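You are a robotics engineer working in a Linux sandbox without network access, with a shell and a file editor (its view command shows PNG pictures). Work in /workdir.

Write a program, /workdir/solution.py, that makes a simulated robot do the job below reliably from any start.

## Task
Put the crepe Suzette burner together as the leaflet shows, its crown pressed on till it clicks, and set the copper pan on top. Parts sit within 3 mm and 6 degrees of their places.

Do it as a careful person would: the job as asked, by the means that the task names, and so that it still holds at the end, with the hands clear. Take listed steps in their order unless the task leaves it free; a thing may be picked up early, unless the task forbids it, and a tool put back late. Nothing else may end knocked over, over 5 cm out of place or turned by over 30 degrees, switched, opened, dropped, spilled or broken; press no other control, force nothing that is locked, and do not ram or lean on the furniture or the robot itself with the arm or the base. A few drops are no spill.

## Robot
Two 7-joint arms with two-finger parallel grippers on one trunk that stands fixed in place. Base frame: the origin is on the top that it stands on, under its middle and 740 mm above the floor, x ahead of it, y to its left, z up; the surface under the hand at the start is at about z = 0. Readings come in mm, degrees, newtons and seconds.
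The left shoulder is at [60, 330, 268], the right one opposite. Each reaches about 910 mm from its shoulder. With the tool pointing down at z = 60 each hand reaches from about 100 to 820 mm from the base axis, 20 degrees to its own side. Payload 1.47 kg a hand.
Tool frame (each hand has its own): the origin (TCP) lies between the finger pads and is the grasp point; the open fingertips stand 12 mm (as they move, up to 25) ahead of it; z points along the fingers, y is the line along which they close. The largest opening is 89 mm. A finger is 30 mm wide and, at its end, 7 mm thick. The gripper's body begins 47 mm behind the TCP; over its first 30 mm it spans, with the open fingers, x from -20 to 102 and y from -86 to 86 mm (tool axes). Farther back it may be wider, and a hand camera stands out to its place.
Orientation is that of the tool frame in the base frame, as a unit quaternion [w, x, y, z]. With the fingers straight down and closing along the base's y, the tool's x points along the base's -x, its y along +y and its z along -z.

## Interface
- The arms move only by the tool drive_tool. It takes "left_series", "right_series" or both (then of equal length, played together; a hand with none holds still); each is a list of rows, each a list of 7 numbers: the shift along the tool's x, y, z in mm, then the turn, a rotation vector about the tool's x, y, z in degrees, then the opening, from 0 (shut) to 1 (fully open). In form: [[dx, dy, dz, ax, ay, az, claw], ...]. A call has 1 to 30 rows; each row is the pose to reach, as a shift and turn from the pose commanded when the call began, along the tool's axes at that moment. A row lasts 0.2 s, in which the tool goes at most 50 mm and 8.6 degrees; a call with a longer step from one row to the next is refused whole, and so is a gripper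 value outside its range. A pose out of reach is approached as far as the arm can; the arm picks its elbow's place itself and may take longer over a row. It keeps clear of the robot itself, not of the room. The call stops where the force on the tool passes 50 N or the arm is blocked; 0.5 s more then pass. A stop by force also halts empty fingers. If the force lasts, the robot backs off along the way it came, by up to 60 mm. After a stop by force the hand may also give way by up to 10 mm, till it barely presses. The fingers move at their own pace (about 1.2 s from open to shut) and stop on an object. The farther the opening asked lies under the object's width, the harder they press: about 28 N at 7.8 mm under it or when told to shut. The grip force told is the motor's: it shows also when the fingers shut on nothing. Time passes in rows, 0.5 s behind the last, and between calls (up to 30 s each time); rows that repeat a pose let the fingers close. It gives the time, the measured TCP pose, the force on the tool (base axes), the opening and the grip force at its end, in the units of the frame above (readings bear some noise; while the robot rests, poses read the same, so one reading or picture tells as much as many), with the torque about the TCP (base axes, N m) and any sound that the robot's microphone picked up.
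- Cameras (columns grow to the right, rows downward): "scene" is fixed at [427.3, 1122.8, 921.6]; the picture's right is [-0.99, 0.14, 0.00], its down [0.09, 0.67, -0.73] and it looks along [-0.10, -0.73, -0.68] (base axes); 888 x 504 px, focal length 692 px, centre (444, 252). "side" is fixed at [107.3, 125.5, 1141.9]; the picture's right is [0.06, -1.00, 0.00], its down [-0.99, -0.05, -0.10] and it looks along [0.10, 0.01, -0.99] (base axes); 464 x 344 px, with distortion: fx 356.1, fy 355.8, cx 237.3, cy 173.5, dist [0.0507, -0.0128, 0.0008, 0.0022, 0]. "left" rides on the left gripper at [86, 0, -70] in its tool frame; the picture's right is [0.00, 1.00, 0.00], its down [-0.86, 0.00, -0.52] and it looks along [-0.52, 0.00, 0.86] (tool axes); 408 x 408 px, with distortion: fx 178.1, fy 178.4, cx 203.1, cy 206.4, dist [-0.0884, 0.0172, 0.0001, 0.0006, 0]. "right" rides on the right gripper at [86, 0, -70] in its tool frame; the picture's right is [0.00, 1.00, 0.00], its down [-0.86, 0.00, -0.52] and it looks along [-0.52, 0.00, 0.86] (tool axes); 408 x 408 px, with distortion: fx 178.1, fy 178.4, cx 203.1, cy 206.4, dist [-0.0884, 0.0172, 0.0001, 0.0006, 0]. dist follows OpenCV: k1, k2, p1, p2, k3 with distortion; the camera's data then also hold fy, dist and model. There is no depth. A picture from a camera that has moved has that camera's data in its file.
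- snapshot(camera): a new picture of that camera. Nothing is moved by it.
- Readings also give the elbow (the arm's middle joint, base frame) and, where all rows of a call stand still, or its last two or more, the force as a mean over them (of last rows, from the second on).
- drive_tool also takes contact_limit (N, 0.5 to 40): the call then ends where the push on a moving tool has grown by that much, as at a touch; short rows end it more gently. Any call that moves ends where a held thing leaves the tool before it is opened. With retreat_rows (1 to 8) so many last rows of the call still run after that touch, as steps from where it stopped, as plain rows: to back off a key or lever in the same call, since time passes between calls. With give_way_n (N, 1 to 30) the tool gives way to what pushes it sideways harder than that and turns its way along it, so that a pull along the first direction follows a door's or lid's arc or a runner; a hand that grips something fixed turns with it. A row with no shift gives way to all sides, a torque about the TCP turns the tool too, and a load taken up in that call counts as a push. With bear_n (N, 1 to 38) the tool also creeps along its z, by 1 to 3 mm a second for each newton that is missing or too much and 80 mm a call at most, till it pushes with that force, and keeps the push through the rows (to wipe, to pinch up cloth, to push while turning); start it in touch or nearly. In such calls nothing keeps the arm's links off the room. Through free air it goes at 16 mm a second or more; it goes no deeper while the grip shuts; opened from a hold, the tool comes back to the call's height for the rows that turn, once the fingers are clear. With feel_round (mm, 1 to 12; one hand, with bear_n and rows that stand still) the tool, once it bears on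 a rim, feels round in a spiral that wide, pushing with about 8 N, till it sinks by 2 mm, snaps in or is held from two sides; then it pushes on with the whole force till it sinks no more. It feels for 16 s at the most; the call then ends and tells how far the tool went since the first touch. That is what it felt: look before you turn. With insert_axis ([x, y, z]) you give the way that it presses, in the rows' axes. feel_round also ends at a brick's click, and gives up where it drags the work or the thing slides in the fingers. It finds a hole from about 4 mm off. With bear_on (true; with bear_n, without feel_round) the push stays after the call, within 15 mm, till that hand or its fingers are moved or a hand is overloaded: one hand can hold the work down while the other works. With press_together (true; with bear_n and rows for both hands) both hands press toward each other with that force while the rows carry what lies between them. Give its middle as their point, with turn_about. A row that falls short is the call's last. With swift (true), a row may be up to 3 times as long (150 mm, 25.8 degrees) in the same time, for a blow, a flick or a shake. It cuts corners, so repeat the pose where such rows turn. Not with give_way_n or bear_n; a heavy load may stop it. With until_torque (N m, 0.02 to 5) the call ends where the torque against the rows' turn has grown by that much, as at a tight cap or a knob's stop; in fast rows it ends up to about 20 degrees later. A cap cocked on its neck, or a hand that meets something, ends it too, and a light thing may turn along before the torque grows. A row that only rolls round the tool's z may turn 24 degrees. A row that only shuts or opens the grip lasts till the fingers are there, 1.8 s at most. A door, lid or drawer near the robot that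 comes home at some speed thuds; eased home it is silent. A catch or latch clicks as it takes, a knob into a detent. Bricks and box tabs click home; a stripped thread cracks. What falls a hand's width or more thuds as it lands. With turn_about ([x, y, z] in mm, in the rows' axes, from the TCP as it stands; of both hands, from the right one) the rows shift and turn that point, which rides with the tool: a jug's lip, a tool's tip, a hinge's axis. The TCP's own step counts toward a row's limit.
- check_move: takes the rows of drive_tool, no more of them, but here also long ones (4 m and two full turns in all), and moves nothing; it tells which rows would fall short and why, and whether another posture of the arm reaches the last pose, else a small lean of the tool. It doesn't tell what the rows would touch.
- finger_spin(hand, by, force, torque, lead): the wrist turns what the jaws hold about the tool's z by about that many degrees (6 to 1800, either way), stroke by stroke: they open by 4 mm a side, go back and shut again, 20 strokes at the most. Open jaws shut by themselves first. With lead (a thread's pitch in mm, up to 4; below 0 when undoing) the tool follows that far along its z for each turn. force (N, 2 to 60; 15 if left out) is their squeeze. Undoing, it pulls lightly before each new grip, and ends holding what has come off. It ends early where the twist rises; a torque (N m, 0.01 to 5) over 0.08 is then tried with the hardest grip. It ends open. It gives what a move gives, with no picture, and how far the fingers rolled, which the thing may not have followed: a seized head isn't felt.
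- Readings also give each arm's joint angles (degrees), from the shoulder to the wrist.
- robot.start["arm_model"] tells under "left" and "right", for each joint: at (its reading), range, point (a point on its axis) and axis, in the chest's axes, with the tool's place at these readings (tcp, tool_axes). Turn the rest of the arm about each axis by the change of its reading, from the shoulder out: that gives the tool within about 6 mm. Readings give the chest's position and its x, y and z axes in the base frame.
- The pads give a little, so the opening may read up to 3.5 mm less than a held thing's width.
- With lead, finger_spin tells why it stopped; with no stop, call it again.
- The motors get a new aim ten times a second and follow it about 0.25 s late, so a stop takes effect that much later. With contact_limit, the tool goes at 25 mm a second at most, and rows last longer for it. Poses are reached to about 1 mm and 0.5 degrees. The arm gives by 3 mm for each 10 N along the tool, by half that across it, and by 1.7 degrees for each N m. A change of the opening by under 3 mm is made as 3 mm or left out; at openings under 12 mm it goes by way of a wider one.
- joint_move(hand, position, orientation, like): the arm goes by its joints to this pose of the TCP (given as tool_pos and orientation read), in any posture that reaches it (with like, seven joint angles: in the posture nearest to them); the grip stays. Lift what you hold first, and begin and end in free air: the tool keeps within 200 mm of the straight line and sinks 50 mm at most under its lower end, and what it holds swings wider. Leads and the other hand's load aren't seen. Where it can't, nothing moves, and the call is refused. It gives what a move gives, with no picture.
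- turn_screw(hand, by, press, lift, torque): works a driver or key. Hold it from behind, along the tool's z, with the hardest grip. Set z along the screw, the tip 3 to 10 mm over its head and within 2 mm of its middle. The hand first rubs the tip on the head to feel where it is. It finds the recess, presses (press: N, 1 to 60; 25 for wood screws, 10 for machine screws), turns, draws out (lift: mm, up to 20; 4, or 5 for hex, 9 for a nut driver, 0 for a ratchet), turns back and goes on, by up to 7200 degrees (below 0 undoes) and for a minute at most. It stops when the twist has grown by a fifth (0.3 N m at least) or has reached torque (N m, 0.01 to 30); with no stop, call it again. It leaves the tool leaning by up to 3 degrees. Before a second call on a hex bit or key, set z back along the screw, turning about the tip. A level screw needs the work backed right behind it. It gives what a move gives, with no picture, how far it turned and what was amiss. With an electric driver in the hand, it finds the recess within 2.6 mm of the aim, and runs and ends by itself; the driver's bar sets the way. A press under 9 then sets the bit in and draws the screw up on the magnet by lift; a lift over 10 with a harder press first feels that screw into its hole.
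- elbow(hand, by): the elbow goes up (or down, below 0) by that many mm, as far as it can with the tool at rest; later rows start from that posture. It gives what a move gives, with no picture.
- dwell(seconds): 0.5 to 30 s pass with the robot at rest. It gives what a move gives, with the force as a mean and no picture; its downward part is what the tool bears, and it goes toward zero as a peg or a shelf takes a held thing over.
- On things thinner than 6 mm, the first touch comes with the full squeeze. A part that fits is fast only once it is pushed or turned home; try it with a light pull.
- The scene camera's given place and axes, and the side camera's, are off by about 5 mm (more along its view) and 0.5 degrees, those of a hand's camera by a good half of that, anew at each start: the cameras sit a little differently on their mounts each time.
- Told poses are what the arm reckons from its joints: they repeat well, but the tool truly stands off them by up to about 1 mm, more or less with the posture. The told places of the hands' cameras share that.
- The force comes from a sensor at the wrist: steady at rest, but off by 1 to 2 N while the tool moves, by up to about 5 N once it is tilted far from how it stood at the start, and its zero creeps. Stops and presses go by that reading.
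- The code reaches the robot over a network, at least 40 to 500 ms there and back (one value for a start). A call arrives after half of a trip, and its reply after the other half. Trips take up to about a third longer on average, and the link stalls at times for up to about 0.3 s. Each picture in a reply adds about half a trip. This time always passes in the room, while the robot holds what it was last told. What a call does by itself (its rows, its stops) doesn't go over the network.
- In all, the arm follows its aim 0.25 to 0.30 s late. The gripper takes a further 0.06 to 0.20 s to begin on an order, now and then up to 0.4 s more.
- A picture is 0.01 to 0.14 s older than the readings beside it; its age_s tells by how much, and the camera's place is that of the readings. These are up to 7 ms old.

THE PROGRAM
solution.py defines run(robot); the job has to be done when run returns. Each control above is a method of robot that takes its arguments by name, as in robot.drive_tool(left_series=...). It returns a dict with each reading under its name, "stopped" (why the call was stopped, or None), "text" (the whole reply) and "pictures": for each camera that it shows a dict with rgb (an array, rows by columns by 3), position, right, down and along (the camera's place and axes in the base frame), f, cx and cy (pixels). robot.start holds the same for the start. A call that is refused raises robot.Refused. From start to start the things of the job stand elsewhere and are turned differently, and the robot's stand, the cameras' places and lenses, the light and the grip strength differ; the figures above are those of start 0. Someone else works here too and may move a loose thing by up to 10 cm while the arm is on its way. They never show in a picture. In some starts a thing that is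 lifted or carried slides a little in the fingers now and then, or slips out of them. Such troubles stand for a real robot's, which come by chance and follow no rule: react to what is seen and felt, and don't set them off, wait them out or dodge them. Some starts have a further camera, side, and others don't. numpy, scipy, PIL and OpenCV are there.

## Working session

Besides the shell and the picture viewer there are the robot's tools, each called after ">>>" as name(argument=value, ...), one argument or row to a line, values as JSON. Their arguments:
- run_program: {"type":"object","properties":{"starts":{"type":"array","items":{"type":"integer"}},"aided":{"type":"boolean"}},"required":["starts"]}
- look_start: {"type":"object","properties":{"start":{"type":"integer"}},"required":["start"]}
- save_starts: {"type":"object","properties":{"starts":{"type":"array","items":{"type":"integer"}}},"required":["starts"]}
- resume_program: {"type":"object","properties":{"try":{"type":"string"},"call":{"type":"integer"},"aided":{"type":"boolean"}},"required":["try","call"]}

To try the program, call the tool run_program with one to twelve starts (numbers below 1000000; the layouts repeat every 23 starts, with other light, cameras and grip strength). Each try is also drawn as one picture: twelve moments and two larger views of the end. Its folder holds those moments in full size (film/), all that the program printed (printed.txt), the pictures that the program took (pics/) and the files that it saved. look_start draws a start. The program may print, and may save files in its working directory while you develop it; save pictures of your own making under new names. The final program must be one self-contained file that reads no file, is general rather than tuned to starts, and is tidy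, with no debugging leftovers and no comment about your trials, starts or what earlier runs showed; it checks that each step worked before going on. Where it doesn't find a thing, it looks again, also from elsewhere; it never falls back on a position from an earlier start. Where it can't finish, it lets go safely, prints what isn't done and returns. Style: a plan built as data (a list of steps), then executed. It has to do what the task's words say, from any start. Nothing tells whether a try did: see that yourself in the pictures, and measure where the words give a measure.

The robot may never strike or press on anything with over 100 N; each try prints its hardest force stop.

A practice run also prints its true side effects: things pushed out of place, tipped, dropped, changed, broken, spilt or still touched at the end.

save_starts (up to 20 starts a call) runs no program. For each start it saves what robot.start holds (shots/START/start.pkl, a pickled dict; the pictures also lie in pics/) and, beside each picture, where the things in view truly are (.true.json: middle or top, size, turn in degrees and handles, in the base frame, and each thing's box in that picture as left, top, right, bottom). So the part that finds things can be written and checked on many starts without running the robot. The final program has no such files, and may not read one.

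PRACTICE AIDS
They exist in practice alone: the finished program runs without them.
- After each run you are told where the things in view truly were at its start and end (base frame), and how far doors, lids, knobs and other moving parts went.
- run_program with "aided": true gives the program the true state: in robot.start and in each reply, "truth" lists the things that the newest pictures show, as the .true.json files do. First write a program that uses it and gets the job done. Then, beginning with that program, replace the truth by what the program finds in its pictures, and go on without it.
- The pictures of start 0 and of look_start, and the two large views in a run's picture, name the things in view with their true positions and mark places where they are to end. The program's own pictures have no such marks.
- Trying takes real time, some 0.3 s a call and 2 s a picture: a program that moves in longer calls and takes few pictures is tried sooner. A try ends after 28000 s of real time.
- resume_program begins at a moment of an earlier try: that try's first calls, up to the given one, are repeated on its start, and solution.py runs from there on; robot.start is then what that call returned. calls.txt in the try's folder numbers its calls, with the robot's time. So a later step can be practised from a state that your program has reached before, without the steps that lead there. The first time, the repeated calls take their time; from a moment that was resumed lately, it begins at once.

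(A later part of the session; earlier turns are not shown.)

```bash
cd /workdir && cat src/f_hand.py src/g_cell.py
```

```text
# ----------------------------------------------------------------------------
# The hands
# ----------------------------------------------------------------------------

class Trouble(Exception):
    """Something did not go as it should have."""


class Lost(Trouble):
    """A thing is not where it was thought to be."""

    def __init__(self, thing):
        super().__init__(f"the {thing.shape.name} is not where it was")
        self.thing = thing


class Thing:
    """A shape that stands on the table or rides on a bearer: another thing or a hand."""

    def __init__(self, shape, pose, bearer=None):
        self.shape, self.bearer = shape, bearer
        self.pose = pose
        self.fitted = False

    @property
    def pose(self):
        return self.bearer.pose @ self.local if self.bearer else self.local

    @pose.setter
    def pose(self, pose):
        self.local = inverse(self.bearer.pose) @ pose if self.bearer else pose

    def ride_on(self, bearer):
        pose, self.bearer = self.pose, bearer
        self.pose = pose


class Hand:
    """One arm with its gripper, as the robot's controls move it."""

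    def __init__(self, robot, name):
        self.robot, self.name = robot, name
        self.arm = Arm(name, robot.start)
        self.mount = None
        self.load, self.load_gap = None, 0.0
        self.opening = FULL_GAP
        self.free_height = 0.0   # the height at which it last left the free air
        self.heard = ""
        self.play = np.eye(4)
        self.read(robot.start)

    @property
    def pose(self):
        return self.reading @ self.play

    def read(self, reply):
        w, *vector = reply[f"{self.name}_orientation"]
        self.reading = frame(reply[f"{self.name}_tool_pos"], Rotation.from_quat([*vector, w]).as_matrix())
        self.joints = np.array(reply[f"{self.name}_joint angles"])
        self.gap = reply[f"{self.name}_finger_gap"]
        self.heard += reply.get("heard") or ""

    def follow_camera(self, picture):
        """Reckon the tool's pose from its camera's, which takes in the joints' play."""
        self.play = inverse(self.reading) @ camera_pose(picture) @ inverse(CAMERA)

    def command(self, control, **arguments):
        """Call one of the robot's controls. Gives the reason why it was stopped, if it was."""
        reply = control(**arguments)
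        self.read(reply)
        if self.load and (self.gap < self.load_gap / 2 or "left the tool" in (reply["stopped"] or "")):
            thing, self.load = self.load, None
            thing.ride_on(None)
            raise Lost(thing)
        return reply["stopped"]

    def balls(self):
        """Balls in the tool frame that cover the gripper and its load."""
        if not self.load:
            return gripper_balls(self.gap)
        points = carry(self.load.local, self.load.shape.edges[:, :3])
        points = points[np.unique(points // 20, axis=0, return_index=True)[1]]
        return np.vstack([gripper_balls(self.gap), np.c_[points, np.full(len(points), 3)]])

    def glide(self, target, pace=20.0, **options):
        """Move the tool straight to a pose, by `pace` mm a row."""
        twist = to_twist(inverse(self.pose) @ target)
        count = int(np.clip(np.ceil(max(length(twist[:3]) / pace, length(twist[3:]) / 5)), 1, 29))
        rows = [[*(twist * min(row / count, 1)).tolist(), self.opening / FULL_GAP] for row in range(1, count + 2)]
        self.command(self.robot.drive_tool, **{f"{self.name}_series": rows}, **options)

    def rise(self, height):
        self.glide(shift(z=height) @ self.pose, 12 if self.load else 20)

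    def withdraw(self):
        """Go straight back up into the free air."""
        if self.pose[Z, 3] < self.free_height - 5:
            self.rise(self.free_height - self.pose[Z, 3])

    def grip(self, opening):
        self.opening = opening
        self.glide(self.pose)

    def swing(self, goal):
        """Go straight through joint space to a posture, in legs that the controller accepts."""
        poses = self.arm.tool(np.linspace(self.joints, goal, 21))
        places = poses[:, :3, 3]
        bow = length(places - np.linspace(places[0], places[-1], 21)).max()
        if bow < 100 and places[:, Z].min() > places[[0, -1], Z].min() - 30:
            *vector, w = Rotation.from_matrix(poses[-1, :3, :3]).as_quat().tolist()
            try:
                stopped = self.command(self.robot.joint_move, hand=self.name, position=places[-1].tolist(),
                                       orientation=[w, *vector], like=goal.tolist())
            except self.robot.Refused as refusal:
                if abs(goal - self.joints).max() < 15:
                    raise Trouble(f"the {self.name} arm cannot go on: {refusal}") from None
            else:
                if stopped:
                    raise Trouble(f"the {self.name} arm was stopped: {stopped}")
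                return
        self.swing((self.joints + goal) / 2)
        self.swing(goal)


# ----------------------------------------------------------------------------
# The work cell: what stands where, and how the arms get about and look around in it
# ----------------------------------------------------------------------------

LOOSE_THINGS = Block(shift(), 85, half_x=3000, half_y=3000)  # the layer in which anything may stand
RESTS = np.array([(azimuth, back, 0, elbow, 0, 180 - back - elbow, 0)
                  for azimuth in (-55, -30, -80, 0, -105, 15, 35)
                  for back, elbow in ((-45, 135), (-20, 115), (-20, 135), (-5, 95), (-5, 125), (10, 70))], float)
ARM_MARGIN = 10.0             # added where the arms come near each other
FAIR_COST = 25.0
SURE, PLAUSIBLE = 0.33, 0.2   # the least score of a fit from close by, and of one from afar
LIKELY = 0.38                 # the least likeness on a chart
ASKEW = [(3, 3, 4, 4, 4, 4), (9, 9, 12, 9, 9, 9)]  # spreads of a part that may not have gone into its place


def level(place, turning, height=0.5):
    """The spread of a thing that stands on a level surface."""
    return np.array([place, place, height, 0.1, 0.1, turning])


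class Cell:
    def __init__(self, robot):
        self.robot = robot
        self.hands = [Hand(robot, name) for name in ("left", "right")]
        self.things = []
        self.doubted = set()

    def thing(self, shape):
        return next(thing for thing in self.things if thing.shape is shape)

    def other(self, hand):
        return self.hands[hand is self.hands[0]]

    def riders(self, thing):
        return [rider for rider in self.things if rider.bearer is thing]

    # Moving

    def room(self, hand, without=None, close=False):
        """The blocks that a hand has to keep off, but for the other arm's moving links."""
        other = self.other(hand).arm
        blocks = POLE + other.column + [other.shoulder_room, FENCE]
        for thing in self.things:
            if thing is not without and thing is not hand.load:
                known = close and BASE in (thing.shape, getattr(thing.bearer, "shape", None))
                blocks += [block.placed(thing.pose, 4 if known else 1) for block in thing.shape.bulk]
        return blocks

    def free_places(self, part, attitude):
        """Poses in which a part may be set aside on the table, where both hands reach it."""
        blocks = self.room(self.hands[0], part) + self.hands[0].arm.column
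        spots = np.array([(x, y, 10) for x in range(200, 561, 30) for y in range(-300, 301, 30)])
        gaps = np.min([block.distance(spots) for block in blocks], 0)
        merits = np.minimum(gaps, 120) - 0.15 * length(spots - (320, 0, 10))
        poses = [upright(*spot[:2], 0, yaw) @ attitude
                 for spot in spots[np.argsort(-merits)[:9:3]] for yaw in range(0, 360, 30)]
        return [pose for pose in poses
                if min(block.distance(carry(pose, part.shape.edges[::5, :3])).min() for block in blocks) > 15]

    @staticmethod
    def arm_blocks(hand, joints):
        centres, radii = hand.arm.balls(joints, gripper_balls(FULL_GAP))
        return [Block(shift(*centre) @ shift(z=-radius), 2 * radius, radius)
                for centre, radius in zip(centres, radii + ARM_MARGIN) if radius > 15 + ARM_MARGIN]

    def air(self, hand):
        """The blocks that bound the free air in which an arm travels."""
        other = self.other(hand)
        return self.room(hand) + [LOOSE_THINGS] + self.arm_blocks(other, other.joints)

    def travel(self, hand, joints):
        """Take an arm through free air to a posture."""
        hand.withdraw()
        path = hand.arm.path(hand.joints, joints, hand.balls(), self.air(hand))
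        if path is None:
            raise Trouble(f"there is no way through for the {hand.name} arm")
        hand.free_height = 0.0
        for posture in path[1:]:
            hand.swing(posture)
        hand.free_height = hand.pose[Z, 3]

    def convey(self, hand, joints):
        """Take an arm with its load to a posture, as low over the table as the things on it allow."""
        arm, balls, air = hand.arm, hand.balls(), self.air(hand)
        room = [block for block in air if block is not LOOSE_THINGS]
        if arm.clearance(hand.joints, balls, room) < 5:
            hand.withdraw()
        raised = arm.nearest(shift(z=max(hand.free_height - hand.pose[Z, 3], 0)) @ hand.pose, hand.joints)
        guide = raised is not None and arm.path(raised, joints, balls, air)
        path = guide and arm.low_path([hand.joints, *guide], balls, room)
        if not path:
            self.travel(hand, joints)
            return
        hand.free_height = max(hand.free_height, arm.tool(joints)[Z, 3])
        for posture in path[1:]:
            hand.swing(posture)
        hand.free_height = hand.pose[Z, 3]

    def rest(self, hand, passing):
        """Where an arm may stay folded up, clear of these postures of the other; None if it does already."""
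        rests, balls = np.vstack([hand.joints, RESTS]), gripper_balls(FULL_GAP)
        spare = hand.arm.clearance(rests, balls, self.room(hand) + [LOOSE_THINGS])
        spare = np.where(spare > 7, np.minimum(spare + 25, 60), -np.inf)
        for joints in passing:
            spare = np.minimum(spare, hand.arm.clearance(rests, balls, self.arm_blocks(self.other(hand), joints)))
        spare[0] += 5 if length(RESTS - hand.joints).min() < 20 else -np.inf
        best = np.argmax(spare - 0.2 * np.arange(len(rests)))
        return rests[best] if best else None

    def make_way(self, hand, stances=()):
        """Fold the other arm up, so that this one can take these stances."""
        other = self.other(hand)
        if not hand.load:
            hand.withdraw()
        other.withdraw()
        stops = [hand.joints] + [found.joints for found in stances]
        rest = self.rest(other, [joints for a, b in zip(stops, stops[1:]) for joints in passage(a, b, 25)[1:]])
        if rest is None:
            return
        if (other.arm.clearance(rest, other.balls(), self.arm_blocks(hand, hand.joints)) < 20
                or other.arm.path(other.joints, rest, other.balls(), self.air(other)) is None):
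            own = self.rest(hand, np.linspace(other.joints, rest, 6))
            if own is not None:
                self.travel(hand, own)
        self.travel(other, rest)

    def outlook(self, hand, tools, limit=FAIR_COST):
        """The best stance in free air among these poses of the tool, if there is any."""
        return best_stance(hand.arm, tools, 0, hand.balls(), self.air(hand), limit, hand.joints)

    def look_from(self, hand, joints):
        """The view of a hand's camera in this posture, or None if the arm cannot get there."""
        try:
            self.travel(hand, joints)
        except Lost:
            raise
        except Trouble:
            return None
        return self.look(hand.name)

    def look_over(self, hand, place, heights):
        """Views of a place by a hand's camera, from as many sides as there are heights."""
        def outlook(above, aside):
            tools = [above @ shift(aside) @ turn(Y, tilt) @ FINGERS_DOWN for tilt in (0, 15, -15)]
            return self.outlook(hand, tools, 12)

        self.make_way(hand)
        yaws = []
        for height in heights:
            for aside in (0.2 * height, -0.5 * height):
                options = {yaw: outlook(upright(*place[:2], height, yaw), aside) for yaw in range(0, 360, 20)}
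                if any(options.values()):
                    break
            merits = {yaw: abs(wrap(np.subtract(yaws, yaw))).min(initial=120) / 12 - found.cost
                      for yaw, found in options.items() if found}
            for yaw in sorted(merits, key=merits.get, reverse=True)[:3]:
                view = self.look_from(hand, options[yaw].joints)
                if view:
                    yaws.append(yaw)
                    yield view
                    break

    # Looking

    def view(self, camera, picture):
        balls = [block.balls() for block in POLE + self.hands[0].arm.column + self.hands[1].arm.column]
        carrier = None
        for hand in self.hands:
            covering = np.column_stack(hand.arm.balls(hand.joints, gripper_balls(hand.gap)))
            balls.append(covering[:LOWER_BALLS.start] if hand.name == camera else covering)
            carrier = hand if hand.name == camera else carrier
        if carrier is None:
            return View(picture, np.eye(4), np.vstack(balls))
        carrier.follow_camera(picture)
        mount = np.eye(4) if carrier.mount is None else carrier.mount
        return View(picture, mount, np.vstack(balls), carrier.pose, carrier.gap)

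    def look(self, camera):
        return self.view(camera, self.robot.snapshot(camera=camera)["pictures"][camera])

    def screens(self, thing):
        """What stands near enough to hide a thing, apart from its riders."""
        return [(near.pose, near.shape.solid) for near in self.things if near is not thing
                and near.bearer is not thing and length((near.pose - thing.pose)[:3, 3]) < 220]

    def whole(self, thing):
        """The shape of a thing with all that rides on it."""
        riders = [(rider.shape, rider.local) for rider in self.riders(thing)]
        return joined([(thing.shape, np.eye(4))] + riders) if riders else thing.shape

    def match(self, thing, views, spread, pose=None):
        """Fit a thing, with its riders, to these views, from its own pose or from another."""
        pose = thing.pose if pose is None else pose
        attitude = thing.shape.attitude(pose)
        stand = pose @ inverse(attitude)
        if not thing.bearer:
            stand = upright(*stand[:2, 3], 0, yaw_of(stand))
        spread = np.multiply(spread, (1, 1, 1, 1, 1, bool(thing.shape.period) or attitude is not UPRIGHT))
        return fit(self.whole(thing), stand @ attitude, views, spread, self.screens(thing), stand)

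    def measure(self, thing, views, spread):
        """Correct a thing's pose by these views."""
        found = self.match(thing, views, spread)
        if found.score < SURE:
            raise Lost(thing)
        thing.pose = found.pose

    def seating(self, part, views):
        """Fit a part that rides on another: where it is thought to sit, unless it clearly lies askew."""
        askew = max(self.match(part, views, spread) for spread in ASKEW)
        return plainest([self.match(part, views, level(1, 1)), askew], 0.15)

    def check_around(self, thing, view):
        """Make sure that the neighbours of a thing have not been moved."""
        for near in self.things:
            if (not near.bearer and near.shape is not LEAFLET and near not in self.doubted
                    and near not in (thing, thing.bearer) and length((near.pose - thing.pose)[:2, 3]) < 260):
                found = self.match(near, [view], level(4, 4))
                if found.score < SURE / 2 and found.extent > 80:
                    self.doubted.add(near)
                    raise Lost(near)

    def pick_out(self, thing, chart, allowed, least=PLAUSIBLE):
        """Look for a thing on a chart, where nothing else stands. Tells whether it was found."""
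        points = np.dstack([chart.places, np.full(allowed.shape, 1.0)])
        others = [near for near in self.things if near is not thing and near.bearer is not thing]
        for block in POLE[:1] + [hand.arm.column[0] for hand in self.hands] + [
                replace(block, bore=0).placed(near.pose) for near in others for block in near.shape.bulk]:
            allowed = allowed & (np.maximum(block.distance(points), block.least) > 7)
        for pose, likeness in chart.candidates(thing.shape, allowed, 6):
            if likeness < LIKELY:
                break
            pose = min(turns_of(thing.shape, pose), key=lambda turned: abs(yaw_of(inverse(thing.pose) @ turned)))
            if GUARD in [part.shape for part in [thing] + self.riders(thing)]:
                pose = best_turn(self.whole(thing), pose, chart.views, self.screens(thing))
            found = self.match(thing, chart.views, level(3, 4), pose)
            if found.score > least:
                thing.pose = found.pose
                return True
        return False

    def inspect(self, thing):
        """Look at a thing from close by, to tell which way round it and its riders stand. Gives the views."""
        place = thing.pose[:3, 3]
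        height = max([140] + [carry(near.pose, near.shape.edges[:, :3])[:, Z].max() + 56
                              for near in self.things if length(near.pose[:2, 3] - place[:2]) < 70])
        for hand in sorted(self.hands, key=lambda hand: abs(length(place[:2] - hand.arm.shoulder[:2]) - 380)):
            if hand.mount is None:
                self.calibrate(hand)
            views = list(self.look_over(hand, place, [height] * 3))
            if views:
                break
        else:
            raise Trouble(f"no hand can look at the {thing.shape.name}")
        self.measure(thing, views, level(4, 4))
        for part in [thing] + self.riders(thing):
            if part.shape.lookalikes and not part.fitted:
                part.pose = max(self.match(part, views, level(1, 1), part.pose @ twin)
                                for twin in [np.eye(4), *part.shape.lookalikes]).pose
        return views

    def sweep(self, azimuths):
        """Views of the whole table: from the fixed cameras and from each hand at these bearings."""
        views = []
        for hand in self.hands:
            self.make_way(hand)
            for azimuth in azimuths:
                foot = shift(*hand.arm.shoulder[:2])
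                found = self.outlook(hand, [
                    foot @ turn(Z, -hand.arm.side * (azimuth + more)) @ upright(reach, 0, 330) @ turn(Y, -8)
                    @ turn(Z, 180) @ FINGERS_DOWN for more, reach in ((0, 330), (0, 260), (-15, 260), (15, 260))])
                views.append(found and self.look_from(hand, found.joints))
        self.make_way(self.hands[0])
        views += [self.look(camera) for camera in self.robot.start["pictures"] if camera in ("scene", "side")]
        return [view for view in views if view]

    def table_chart(self, views):
        chart = Chart(views, (-300, -950), (950, 950), 2.5)
        return chart, between(chart.places[..., X], -150, 800) & (abs(chart.places[..., Y]) < 800)

    def find_again(self, thing):
        """Find a thing that has gone from its place, and which way round it stands."""
        bearer, local = thing.bearer, thing.local
        if bearer:
            thing.ride_on(None)
            try:
                self.search(bearer)
                views = self.inspect(bearer)
            finally:
                thing.bearer, thing.local = bearer, local
            found = self.seating(thing, views)
            if found.score > SURE:
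                thing.pose = found.pose
                return
            thing.ride_on(None)
            thing.fitted = False
        self.search(thing)
        if thing.shape in (GUARD, RACK, SUPPORT):
            self.inspect(thing)

    def search(self, thing):
        """Look for a thing around its last place first, then all over the table."""
        was = thing.pose[:3, 3]
        for hand in sorted(self.hands, key=lambda hand: (not hand.load, length(hand.pose[:3, 3] - was))):
            views = []
            for view in self.look_over(hand, was, (240, 240, 300)):
                views.append(view)
                if len(views) > 1:
                    chart = Chart(views, was[:2] - 330, was[:2] + 330)
                    if self.pick_out(thing, chart, length(chart.places - was[:2]) < 170, SURE):
                        return
                    with suppress(Lost):
                        self.measure(thing, views, level(3, 3))
                        return
        if not self.pick_out(thing, *self.table_chart(self.sweep((95, 50, 0, -45)))):
            raise Trouble(f"the {thing.shape.name} is nowhere to be seen")

    def calibrate(self, hand):
        """Find out how a hand's camera sits on it, by looking at one thing from several sides."""
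        def awkwardness(thing):
            distance = length(thing.pose[:2, 3] - hand.arm.shoulder[:2])
            return abs(distance - 340) - 130 * (thing.shape is BASE)

        standing = [thing for thing in self.things if thing.shape in (BASE, GUARD, RACK, CROWN, REGULATOR)]
        for thing in sorted((thing for thing in standing if not thing.bearer), key=awkwardness):
            views, poses = [], []
            lowest = 135 + 50 * any(rider.shape is GUARD for rider in self.riders(thing))
            for view in self.look_over(hand, thing.pose[:3, 3], np.add(lowest, (80, 0, 0, 80, 0))):
                seen = self.match(thing, [view], (5, 5, 4, 0.5, 0.5, 3))
                if seen.score < SURE:
                    raise Lost(thing)
                views.append(view)
                poses.append(seen.pose)
            if len(views) > 3:
                mount, pose, score = mounting(self.whole(thing), views, poses, self.screens(thing))
                if score < SURE:
                    raise Lost(thing)
                hand.mount, thing.pose = mount, pose
                return
        raise Trouble(f"the {hand.name} hand cannot look at anything from enough sides")
```

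```bash
cd /workdir && cat src/h_hold.py src/i_plan.py
```

```text
# ----------------------------------------------------------------------------
# Handling a part
# ----------------------------------------------------------------------------

HIGH = 110.0        # a hand comes to a part from this far above
LIFT = 28.0         # and lifts it this high before it carries it off
CLOSE_LOOK = 45.0   # the last look at a part is taken from this far above its grasp
TOUCH = 8.0         # N, the push that counts as a touch
HOME = 5.0          # a part that stops no higher than this over its place has gone in
MOST_SWING = 15.0   # a part that has turned further in the fingers is set down and taken anew
# Spreads of a held part (y between the fingers, z downwards): as it was, sunk, slid and swung, prying them apart.
FAST, SUNK = (0.03, 0.3, 0.03, 0.5, 0.04, 0.5), (0.4, 0.3, 4, 0.5, 1, 0.5)
SWUNG, PRYING = (4.5, 0.3, 4.5, 0.5, 6, 0.5), (2, 1, 2, 4, 3, 2)
NUDGES = [(0, 0.9), (0, -0.9), (1.5, 0), (-1.5, 0), (3, 0), (-3, 0), (0, 1.8), (0, -1.8), (4.5, 0), (-4.5, 0)]


@dataclass
class Hold:
    """One hand's dealings with one part, from taking it to letting it go."""

    cell: Cell
    hand: Hand
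    part: Thing
    grasp: Grasp
    take: Stance
    put: Stance
    cost: float

    @classmethod
    def easiest(cls, cell, parts, places, hover, failed, most):
        """The hand, part and grasp that make for the easiest reach at both ends, if there are any."""
        best = None
        for part, hand in product(parts, cell.hands):
            room = cell.room(hand, part, close=True)
            for grasp in sorted(part.shape.grasps, key=lambda grasp: grasp.cost):
                cost = grasp.cost + 2 * (hand.mount is None) + sum(
                    3 + 5 * (earlier.grasp is grasp) for earlier in failed if earlier.hand is hand)
                limit = (best.cost if best else most) - cost
                take = best_stance(hand.arm, [pose @ grasp.tool for pose in turns_of(part.shape, part.pose)],
                                   HIGH, grasp.balls(grasp.opening), room, limit)
                put = take and best_stance(hand.arm, [pose @ grasp.tool for pose in places],
                                           hover, grasp.balls(grasp.release), room, limit - take.cost, take.joints)
                if put:
                    best = cls(cell, hand, part, grasp, take, put, cost + take.cost + put.cost)
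        return best

    @property
    def goal(self):
        return self.put.tool @ inverse(self.grasp.tool)

    def seize(self):
        """Go to the part, look at it twice on the way down, and shut the fingers on it."""
        cell, hand, part, grasp = self.cell, self.hand, self.part, self.grasp
        if hand.mount is None:
            cell.calibrate(hand)
        if not part.shape.period:
            part.pose = self.take.tool @ inverse(grasp.tool)
        cell.make_way(hand, [self.take, self.put])
        hand.grip(grasp.opening)
        cell.travel(hand, self.take.joints)
        views = [cell.look(hand.name)]
        cell.measure(part.bearer or part, views, level(4, 3))
        cell.check_around(part, views[0])
        back = shift(z=-grasp.inset)
        hand.glide(shift(z=0 if grasp.inset else CLOSE_LOOK) @ part.pose @ grasp.tool @ back, contact_limit=TOUCH)
        views.append(cell.look(hand.name))
        cell.measure(part, views[1:], level(1.5, 1.5))
        cell.measure(part, views, level(1, 1))
        hand.glide(part.pose @ grasp.tool, contact_limit=TOUCH)
        if length((hand.pose - part.pose @ grasp.tool)[:3, 3]) < 4:
            hand.grip(0)
            if abs(hand.gap - grasp.width) < 3.5:
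                return
            hand.grip(grasp.opening)
        hand.glide(hand.pose @ back)
        raise Trouble(f"the fingers have missed the {part.shape.name}")

    def take_up(self):
        hand, part = self.hand, self.part
        self.seize()
        part.ride_on(hand)
        part.local[Y, 3] = inverse(self.grasp.tool)[Y, 3]
        hand.load, hand.load_gap = part, hand.gap
        self.look()
        hand.rise(LIFT)
        self.look()

    def look(self):
        """Take a view, and see from it how the part lies in the fingers: it may have swung or slid."""
        hand, part = self.hand, self.part
        view = self.cell.look(hand.name)
        pivot = hand.pose @ shift(z=finger_reach(hand.gap) - 10) @ turn(Y, heading(-hand.pose[Z, [Z, X]]))

        def match(spread, sunk=0):
            pose = frame(sunk * pivot[:3, Z]) @ part.pose
            return fit(part.shape, pose, [view], spread, self.cell.screens(part), pivot)

        fits = [match(FAST), match(SUNK), max(match(SWUNG, sunk) for sunk in (0, 9, 18)), match(PRYING)]
        if max(fits).score > SURE:
            part.pose = plainest(fits).pose
        elif fits[0].extent > 100:
            raise Trouble(f"it does not show how the {part.shape.name} lies in the fingers")
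        return view

    def set_down(self, place, hover, poise):
        """Carry the part over a place, line it up and lower it. Tells whether it went home."""
        cell, hand, part, grasp = self.cell, self.hand, self.part, self.grasp
        put = best_stance(hand.arm, [pose @ inverse(part.local) for pose in turns_of(part.shape, place.pose)], hover,
                          grasp.balls(grasp.release), cell.room(hand, close=True), 2 * FAIR_COST, hand.joints)
        if put is None:
            raise Trouble(f"the {hand.name} hand cannot reach the place")
        held, turned = part.local, turn(Z, yaw_of(inverse(place.pose) @ put.tool @ part.local))

        def aim(height, nudge=(0, 0)):
            return shift(z=height) @ place.pose @ shift(*nudge) @ turned @ inverse(part.local)

        def look(spread):
            view = self.look()
            if length(to_twist(inverse(held) @ part.local)[3:]) > MOST_SWING:
                raise Trouble(f"the {part.shape.name} has swung round in the fingers")
            if place.bearer:
                cell.measure(place.bearer, [view], spread)

        cell.make_way(hand, [put])
        cell.convey(hand, put.joints)
        look(level(3, 2))
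        for _ in range(3):
            hand.glide(aim(poise), contact_limit=TOUCH)
            look(level(1, 0.7))
            if length(to_twist(inverse(hand.pose) @ aim(poise))) < 1.5:
                break
        lowest, middle, nudges = np.inf, np.zeros(2), []
        nudge = middle
        while True:
            hand.glide(aim(-6, nudge), pace=3, contact_limit=TOUCH)
            self.look()
            height = part.pose[Z, 3] - place.pose[Z, 3]
            if height < lowest - 3:
                lowest, middle, nudges = height, nudge, list(NUDGES)
            if height < HOME or height > poise - 2 or not nudges:
                return height < HOME
            nudge = middle + nudges.pop(0)
            hand.glide(aim(height + 4, nudge), pace=3)

    def lower(self):
        """Bring the part straight down till it rests on something."""
        hand = self.hand
        height = carry(self.part.pose, self.part.shape.edges[:, :3])[:, Z].min()
        hand.glide(shift(z=-height - 6) @ hand.pose, pace=5, contact_limit=TOUCH)

    def let_go(self, bearer):
        hand, grasp = self.hand, self.grasp
        self.part.ride_on(bearer)
        hand.load = None
        hand.grip(grasp.release)
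        if grasp.inset:
            hand.glide(hand.pose @ shift(z=-grasp.inset))


# ----------------------------------------------------------------------------
# The steps of the job. Each can be begun again from wherever a trouble left it.
# ----------------------------------------------------------------------------

ATTEMPTS = 7
TOLERANCE, TURN_TOLERANCE = 2.7, 5.0
PAN_SEAT = shift(z=112)
CLICK = "snap"


class Step:
    def put_aside(self, cell):
        """Set down safely whatever the step has in hand."""


class FindLeaflet(Step):
    """The leaflet and the wall behind it bound the space that the arms may use."""

    title = "find the leaflet"

    def do(self, cell):
        views = [cell.view(*shown) for shown in cell.robot.start["pictures"].items()]
        for nod in (20, -40, 20, None):
            chart = Chart(views, (-300, -1000), (1200, 1000), 6.0)
            allowed = between(length(chart.places), 300, 950) & (chart.places[..., X] > 0)
            pose, likeness = chart.candidates(LEAFLET, allowed, 1)[0]
            if likeness > 0.6:
                cell.things.append(Thing(LEAFLET, fit(LEAFLET, pose, views, level(5, 2, 2)).pose))
                return
            if nod:
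                for hand in cell.hands:
                    hand.glide(hand.pose @ turn(Y, nod), contact_limit=TOUCH)
                views += [cell.look(hand.name) for hand in cell.hands]
        raise Trouble("the leaflet is nowhere to be seen")


class FindParts(Step):
    title = "find the parts"

    def __init__(self):
        self.missing = [BASE, PAN, GUARD, RACK, CROWN, WICK, REGULATOR, CUP]
        self.bearings = cycle([(80, 15, -50), (110, 50, -20), (95, 30, -5)])
        self.views = []

    def do(self, cell):
        self.views += cell.sweep(next(self.bearings))
        chart, allowed = cell.table_chart(self.views)
        for shape in list(self.missing):
            thing = Thing(shape, np.eye(4))
            if cell.pick_out(thing, chart, allowed):
                cell.things.append(thing)
                self.missing.remove(shape)
        if self.missing:
            raise Trouble(f"the {self.missing[0].name} is nowhere to be seen")
        self.views.clear()
        rack = cell.thing(RACK)
        cell.things += [Thing(SUPPORT, rack.pose @ slot @ shift(2.5), rack) for slot in SLOTS]


@dataclass
class Inspect(Step):
    title: str
    shape: Shape

    def do(self, cell):
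        cell.inspect(cell.thing(self.shape))


@dataclass
class Fitting(Step):
    """Take a part, set it in its place on the burner and see that it sits there."""

    title: str
    shape: Shape
    seat: np.ndarray  # its pose on the base
    mate: Shape       # the part that it has to fit
    hover: float      # it is brought to this height above its seat
    poise: float      # and lined up at this one

    def __post_init__(self):
        self.hold = self.aside = None
        self.failed = []

    def middle(self, cell):
        """The base's pose, shifted under the part's mate, wherever that has come to sit."""
        base, mate = cell.thing(BASE), cell.thing(self.mate)
        return upright(*mate.pose[:2, 3], base.pose[Z, 3], yaw_of((mate if self.mate.period else base).pose))

    def place(self, cell):
        return Thing(self.shape, self.middle(cell) @ self.seat, cell.thing(BASE))

    def choices(self, cell):
        """Lists of the poses in which the part may end, the better list first."""
        return [turns_of(self.shape, self.place(cell).pose)]

    def do(self, cell):
        try:
            if not self.hold or not self.hold.part.fitted:
                self.bring(cell)
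            self.check(cell)
        except Lost as lost:
            if self.hold and lost.thing is self.hold.part and not lost.thing.bearer:
                self.guess_fall(cell, lost.thing)
            raise
        except Trouble:
            self.failed += [self.hold] if self.hold else []
            self.put_aside(cell)
            raise

    def guess_fall(self, cell, part):
        """A part that has slipped out right over its old place or its new one is first looked for there."""
        for place in (self.aside, self.place(cell)):
            if place.bearer and length((part.pose - place.pose)[:2, 3]) < 15:
                part.ride_on(place.bearer)
                part.pose, part.fitted = place.pose, place is not self.aside

    def fetch(self, cell):
        """Take the part up. If no hand can bring it to its place in one go, it is first set aside."""
        for _ in range(3):
            parts = [self.hold.part] if self.hold else [
                thing for thing in cell.things if thing.shape is self.shape and not thing.fitted]
            for places in self.choices(cell):
                hold = Hold.easiest(cell, parts, places, self.hover, self.failed, FAIR_COST)
                if hold:
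                    self.hold, self.seat = hold, inverse(self.middle(cell)) @ hold.goal
                    if hold.part.bearer is not cell.thing(BASE):
                        self.aside = Thing(self.shape, hold.part.pose, hold.part.bearer)
                    hold.take_up()
                    return
            for attitude in (UPRIGHT, self.shape.attitude(parts[0].pose)):
                hold = hold or Hold.easiest(
                    cell, parts, cell.free_places(parts[0], attitude), HIGH, self.failed, 3 * FAIR_COST)
            if not hold:
                break
            self.hold, self.aside = hold, Thing(self.shape, hold.goal)
            hold.take_up()
            self.put_aside(cell)
            self.failed = []
        raise Trouble(f"no hand can bring the {self.shape.name} to its place")

    def bring(self, cell):
        if not self.hold or not self.hold.hand.load:
            self.fetch(cell)
        self.hold.hand.heard = ""
        if not self.hold.set_down(self.place(cell), self.hover, self.poise):
            raise Trouble(f"the {self.shape.name} does not go in")
        self.hold.let_go(cell.thing(BASE))
        self.hold.part.pose, self.hold.part.fitted = self.place(cell).pose, True

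    def check(self, cell):
        hand, part, base = self.hold.hand, self.hold.part, cell.thing(BASE)
        if hand.pose[Z, 3] < hand.free_height - CLOSE_LOOK:
            hand.rise(CLOSE_LOOK)
            views = [cell.look(hand.name)]
            hand.rise(self.hover - 10)
            views.append(cell.look(hand.name))
        else:
            views = list(cell.look_over(hand, base.pose[:3, 3], (210, 210)))
        cell.measure(base, views, level(1, 0.7))
        found = cell.seating(part, views)
        off = inverse(self.place(cell).pose) @ found.pose
        if found.score < SURE:
            raise Lost(part)
        part.pose = found.pose
        if (length(off[:2, 3]) > TOLERANCE or off[Z, 3] > HOME or lean_of(off) > TURN_TOLERANCE
                or self.shape.period and abs(yaw_of(off)) > TURN_TOLERANCE):
            part.fitted = False
            raise Trouble(f"the {self.shape.name} does not sit right")

    def put_aside(self, cell):
        if self.hold and self.hold.hand.load:
            try:
                self.hold.set_down(self.aside, HIGH, 25)
            except Lost:
                raise
            except Trouble:
                self.hold.lower()
            self.hold.let_go(self.aside.bearer)
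            self.hold.hand.withdraw()


class PanFitting(Fitting):
    def choices(self, cell):
        """The handle points as in the leaflet if there is room for it, else any way in which there is."""
        blocks = POLE + [block for hand in cell.hands for block in hand.arm.column]
        blocks += [block.placed(cell.thing(LEAFLET).pose) for block in LEAFLET.bulk if block.least < 0]

        def room(pose):
            return min(block.distance(carry(pose, PAN.edges[PAN.edges[:, X] > 110, :3])).min() for block in blocks)

        poses = [self.middle(cell) @ turn(Z, yaw) @ PAN_SEAT for yaw in range(0, 360, 20)]
        return [poses[:1]] * bool(room(poses[0]) > 20) + [[pose for pose in poses if room(pose) > 45]]


class PressCrown(Step):
    """Push on the crown with the fingertips, one to each side of the stem, unless it has clicked."""

    title = "press the crown on till it clicks"
    gap = 26.0

    def do(self, cell):
        crown = cell.thing(CROWN)
        if not any(CLICK in hand.heard for hand in cell.hands):
            self.press(cell, crown)
        crown.local[Z, 3] = 50

    def press(self, cell, crown):
        on_top = pinches(shift(z=14), self.gap, self.gap, [0])[0].tool
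        options = [(best_stance(hand.arm, [pose @ on_top for pose in turns_of(CROWN, crown.pose)], 70,
                                gripper_balls(self.gap), cell.room(hand, crown, close=True), like=hand.joints), hand)
                   for hand in cell.hands if hand.mount is not None]
        found, hand = min(options, key=lambda option: option[0].cost if option[0] else np.inf)
        if not found:
            raise Trouble("no hand can reach the crown")
        crown.pose = found.tool @ inverse(on_top)
        cell.make_way(hand, [found])
        hand.grip(self.gap)
        cell.travel(hand, found.joints)
        cell.measure(crown.bearer, [cell.look(hand.name)], level(3, 2))
        hand.glide(shift(z=4) @ crown.pose @ on_top, contact_limit=TOUCH)
        for push in (20, 38):
            hand.glide(shift(z=-18) @ crown.pose @ on_top, pace=1, contact_limit=push)
            hand.glide(shift(z=4) @ crown.pose @ on_top)
            if CLICK in hand.heard:
                return
        raise Trouble("the crown has not clicked")


class StandBack(Step):
    title = "take the hands away"

    def do(self, cell):
        for hand in cell.hands:
            cell.make_way(hand)


def build_plan():
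    """The job, in the order of the leaflet's drawings."""
    return [
        FindLeaflet(),
        FindParts(),
        Fitting("set the fuel cup in the base's ring", CUP, shift(z=24), BASE, hover=80, poise=16),
        Fitting("put the wick block in the cup", WICK, shift(z=28), CUP, hover=70, poise=38),
        Fitting("set the crown over the stem", CROWN, shift(z=52), WICK, hover=60, poise=36),
        PressCrown(),
        Fitting("lay the regulator on the crown", REGULATOR, upright(0, 0, 65, -90), WICK, hover=50, poise=26),
        Inspect("see where the wind guard has its window", GUARD),
        Fitting("set the wind guard over them", GUARD, shift(z=16), BASE, hover=95, poise=62),
        Inspect("see which way the pan supports face", RACK),
        *[Fitting(f"set pan support {number} in its notch", SUPPORT, turn(Z, notch) @ shift(58.5, 0, 70), GUARD,
                  hover=60, poise=37) for number, notch in enumerate(NOTCHES, 1)],
        PanFitting("set the pan on top", PAN, PAN_SEAT, BASE, hover=48, poise=15),
        StandBack(),
    ]


def carry_out(step, cell):
    """Do a step. After a trouble, look for whatever has gone astray and begin it again."""
    astray = None
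    for _ in range(ATTEMPTS):
        try:
            if astray:
                cell.find_again(astray)
                astray = None
            step.do(cell)
            return True
        except Trouble as trouble:
            print(f"{step.title}: {trouble}")
            astray = trouble.thing if isinstance(trouble, Lost) else astray
    return False


def run(robot):
    cell, plan = Cell(robot), build_plan()
    for index, step in enumerate(plan):
        if not carry_out(step, cell):
            for wind_up in (step.put_aside, StandBack().do):
                with suppress(Trouble):
                    wind_up(cell)
            print("Not done:", "; ".join(left.title for left in plan[index:]))
            return
    print("The burner is put together and the pan is on top.")
```

```bash
cd /workdir && cat devhook.py devtruth.py dev.py lg.sh rs.py build.sh; ls runs | tail -20
```

```text
import pickle,time,traceback
np.set_printoptions(suppress=True,linewidth=200,precision=1)
_L=open('log.txt','w'); _S=dict(n=0,truth=[],t=0,cell=None,views={})
def log(*a): print(f"{_S['t']:.0f}",*[np.round(x,2).tolist() if isinstance(x,(np.ndarray,float)) else x for x in a],file=_L,flush=True)
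_print=print
def print(*a,**k):
    if 'file' not in k: log('PRINT',*a); a=(' '.join(map(str,a))[:130],)
    _print(*a,**k)
def _true(shape,pose):
    c=[]
    for t in _S['truth']:
        try: S,P=truth_pose(t)
        except Exception: continue
        if S and S.name==shape.name: c.append((length(P[:2,3]-pose[:2,3]),P,t))
    if not c: return ''
    _,P,t=min(c,key=lambda k:k[0]); z=t['foot_top_z'][0]
    return f"err[{pose[0,3]-P[0,3]:.1f} {pose[1,3]-P[1,3]:.1f} z{pose[2,3]:.1f}/{z} y{float(wrap(yaw_of(pose)-yaw_of(P),shape.period)) if shape.period else 0:.1f} t{lean_of(pose):.1f}/{t['tilt']}]"
_fit=fit
def fit(shape,pose,views,spread,screens=(),pivot=None,hunt=True):
    t=time.time(); f=_fit(shape,pose,views,spread,screens,pivot,hunt)
    log(f"  fit {shape.name.split()[-1]} v{[getattr(v,'n','s') for v in views]} s{f.score:.2f} e{f.extent:.0f} d{to_twist(inverse(pose)@f.pose).round(1).tolist()}",_true(shape,f.pose),f'{time.time()-t:.1f}s')
    return f
_mounting=mounting
def mounting(*a):
    r=_mounting(*a); log('  mount',to_twist(r[0]),'score',r[2],_true(a[0],r[1])); return r
_cand=Chart.candidates
def _c(self,shape,allowed,count):
    r=_cand(self,shape,allowed,count); log(f'  cand {shape.name.split()[-1]} l{r[0][1]:.2f}',r[0][0][:2,3],_true(shape,r[0][0])); return r
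Chart.candidates=_c
_view=Cell.view
def _v(self,camera,picture):
    v=_view(self,camera,picture); _S['n']+=1; v.n=_S['n']
    h=[h for h in self.hands if h.name==camera]
    pickle.dump(dict(picture,camera=camera,tool=v.tool,gap=h[0].gap if h else 89,mount=inverse(v.told)@v.pose,arms=[(k.joints,k.gap) for k in self.hands],truth=_S.get('last'),
        things=[(t.shape.name,t.pose,'hand' if isinstance(t.bearer,Hand) else t.bearer and t.bearer.shape.name) for t in self.things]),open(f'v{v.n}.pkl','wb'))
    return v
Cell.view=_v
_easiest=Hold.easiest.__func__
def _ea(cls,*a):
    c=_easiest(cls,*a)
    if not c: log('--- no choice'); return c
    log('--- choice',c.hand.name,'cost',c.cost,'grasp',[id(g) for g in c.part.shape.grasps].index(id(c.grasp)),'tilt',180-lean_of(c.grasp.tool)); return c
Hold.easiest=classmethod(_ea)
_co=carry_out
def carry_out(step,cell):
    log('=====',step.title); r=_co(step,cell)
    if isinstance(step,Fitting) and r: log('DONE',step.shape.name.split()[-1],to_twist(inverse(step.seat)@step.hold.part.local).round(1),_true(step.shape,step.hold.part.pose),step.hold.hand.heard)
    return r
_plain=plainest
def plainest(fits,*a):
    f=_plain(fits,*a)
    if len(fits)>1: log('  plain',[k is f for k in fits].index(True))
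    return f
_lk=Hold.look
def _l(self,*a):
    v=_lk(self,*a); log('  held z',self.part.pose[2,3],'off',to_twist(self.part.local@self.grasp.tool).round(1)); return v
Hold.look=_l
class _R:
    def __init__(s,r): s.r=r; s.Refused=r.Refused; s.start=r.start; s.take(r.start)
    def take(s,r):
        _S['t']=r.get('time') or _S['t']
        if r.get('truth') and r.get('pictures'):
            _S['last']=r['truth']; names={t['name'] for t in r['truth']}
            _S['truth']=[t for t in _S['truth'] if t['name'] not in names]+list(r['truth'])
    def __getattr__(s,n):
        def f(**k):
            h=k.get('hand') or [q[:-7] for q in list(k)+['right_series'] if q.endswith('_series')][0]
            try: r=getattr(s.r,n)(**k)
            except s.Refused as e: log('REFUSED',n,h,np.round(k.get('like',[])),str(e)[:200]); raise
            s.take(r)
            if n!='snapshot': log(n[:5],h[:1],np.round(r[h+'_tool_pos'],1),'F',np.round(r[h+'_force']),'gap',r[h+'_finger_gap'],*(['q',np.round(r[h+'_joint angles']).astype(int),'dq',abs(np.subtract(r[h+'_joint angles'],k['like'])).max()] if n=='joint_move' else []),'STOP '+r['stopped'][:60] if r['stopped'] else '','HEARD '+str(r['heard']) if r.get('heard') else '')
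            return r
        return f
_run=run
def run(robot):
    try: _run(_R(robot))
    except Exception: log(traceback.format_exc()); _print(traceback.format_exc()[-300:])
def truth_pose(t):
    n=t['name']; P=upright(*t['centre'][:2],0,t['yaw'])
    if n=='flame regulator': return REGULATOR,P@shift(0,47.5)@turn(Z,-90)
    if n=='copper pan': return PAN,P@shift(-55)
    if n=='pan support': return SUPPORT,P@shift(2.5,0,4)
    S={'burner base':BASE,'fuel cup':CUP,'wick block':WICK,'burner crown':CROWN,'copper wind guard':GUARD,'slotted block':RACK,'leaflet':LEAFLET}.get(n)
    return S,P
import pickle,time,sys,glob,os
exec(''.join(open(f).read() for f in sorted(glob.glob('src/[a-e]_*.py'))+['devtruth.py']))
from show_truth import truth
from geo import save,grid
from meas import pack
np.set_printoptions(suppress=True,linewidth=200,precision=2)
ST0=pickle.load(open('shots/0/start.pkl','rb')); ARMS={h:Arm(h,ST0) for h in('left','right')}
FIXED=np.vstack([b.balls() for b in POLE+ARMS['left'].column+ARMS['right'].column])
def start_view(st,cam):
    B=[FIXED]
    for h,a in ARMS.items():
        c,r=a.balls(st[h+'_joint angles'],gripper_balls(89)); b=np.c_[c,r]; B.append(b[:10] if h==cam else b)
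    return View(st['pictures'][cam],np.eye(4),np.vstack(B),ARMS[cam].tool(st[cam+'_joint angles']) if cam in ARMS else None)
def load(run,n,mount=np.eye(4)):
    p=pickle.load(open(f'runs/{run}/{n}.pkl','rb')); v=View(p,mount,FIXED,p['tool'],p['gap']); v.p=p
    v.hand=min(ARMS,key=lambda h:length(ARMS[h].tool(p['joints'])[:3,3]-p['tool'][:3,3])); return v
def draw(v,items,zoom=2,crop=True,label=''):
    im=cv2.resize((255*np.clip(v.rgb/215.,0,1)**.75).astype(np.uint8),None,fx=zoom,fy=zoom,interpolation=cv2.INTER_CUBIC); U=[]
    for shape,pose,screens in items:
        E=v.visible(shape,pose,screens)
        if len(E)<2: continue
        uv,st=v.project(inverse(v.pose)@pose,E); n=st[:,::-1]*(1,-1)/length(st)[:,None]; o,d=v.seek(uv,n,1.25); U.append(uv)
        for q,ok in zip(uv,(d>0)&(abs(o)<.6)): cv2.circle(im,np.int32(((q+.5)*zoom-.5)*16),9,(0,255,0) if ok else (255,0,0),-1,cv2.LINE_AA,4)
    if crop and U:
        U=np.vstack(U); lo=np.maximum((U.min(0)-12)*zoom,0).astype(int); hi=((U.max(0)+12)*zoom).astype(int); im=np.ascontiguousarray(im[lo[1]:hi[1],lo[0]:hi[0]])
    cv2.putText(im,label,(2,12),0,.45,(255,0,255),1); return im
def err(shape,P,T):
    d=to_twist(inverse(T)@P)
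    if shape.period==0: d=np.r_[P[:3,3]-T[:3,3],lean_of(P),0,0]
    else: d[5]=wrap(d[5],shape.period)
    return d.round(1)
exec(''.join(open(f).read() for f in sorted(glob.glob('src/[f-i]_*.py'))))
SH={s.name:s for s in (BASE,CUP,WICK,CROWN,REGULATOR,GUARD,SUPPORT,RACK,PAN,LEAFLET)}
class Fake:
    start=ST0
def replay(run,n):
    p=pickle.load(open(f'runs/{run}/v{n}.pkl','rb')); c=Cell(Fake)
    for h,(q,g) in zip(c.hands,p['arms']):
        h.joints,h.gap,h.reading=q,g,h.arm.tool(q)
        if h.name==p['camera']: h.reading=p["tool"]; h.mount=p['mount']
    for name,P,b in p['things']: c.things.append(Thing(SH[name],P))
    for t,(name,P,b) in zip(c.things,p['things']):
        if b=='hand': h=min(c.hands,key=lambda h:length((h.pose-P)[:3,3])); h.load=t; t.ride_on(h)
        elif b: t.ride_on(c.thing(SH[b]))
    v=c.view(p['camera'],p); v.p=p; return c,v
def true_of(v,shape,near=None):
    T=[(P,t) for t in v.p['truth'] for S,P in [truth_pose(t)] if S is shape]
    return T[0][0] if near is None else min(T,key=lambda k:length((k[0]-near)[:2,3]))[0]
#!/bin/bash
# lg.sh RUN from-pattern nlines
awk "/$2/{f=1} f" /workdir/runs/$1/log.txt | head -${3:-40} | sed -E 's/ [0-9.]+s$//; s/-0\.0/0/g; s/\.0([], ])/\1/g; s/, /,/g; s/  +/ /g' | cut -c1-${4:-135}
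import sys,re,glob
# rs.py RUNPREFIX : one-line-per-event summary
for d in sorted(glob.glob(f'runs/{sys.argv[1]}*'),key=lambda d:int(d.split('start')[1])):
    L=open(d+'/log.txt').read().split('\n'); o=[]; tries=0; step=''
    for i,l in enumerate(L):
        if ' ===== ' in l: tries=0; step=l.split('===== ')[1]
        if 'STOP stopped in row' in l: tries+=1
        if 'left the tool' in l or 'thud' in l: o.append('SLIP@'+l.split()[0]+l[l.index('['):l.index(']')+1].replace(' ',''))
        if 'REFUSED' in l: o.append('R')
        if 'Traceback' in l: o.append('CRASH '+L[-3][-100:])
        if ' DONE ' in l:
            e=re.search(r'err\[(\S+) (\S+) z(\S+)/(\S+) y(\S+) t',l); w=l.split()[2][:3]
            o.append(f"{w}{tries if tries!=1 else ''}"+(f"!{e[1]},{e[2]}" if e and max(abs(float(e[1])),abs(float(e[2])))>1.8 else '')+('*' if 'snap' in l else ''))
    print(d[5:],*o)
#!/bin/bash
cd /workdir
if [ "$1" = final ]; then cat src/*.py > solution.py; else cat src/*.py devtruth.py devhook.py $2 > solution.py; fi
python -c "exec(open('solution.py').read().replace(\"open('log.txt','w')\",'None'))" && wc -l solution.py
023_start11
023_start13
023_start15
023_start16
023_start17
023_start18
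023_start19
023_start20
023_start21
023_start22
023_start4
024_start18
025_start15
025_start16
025_start17
025_start19
025_start20
025_start21
025_start22
025_start4
```

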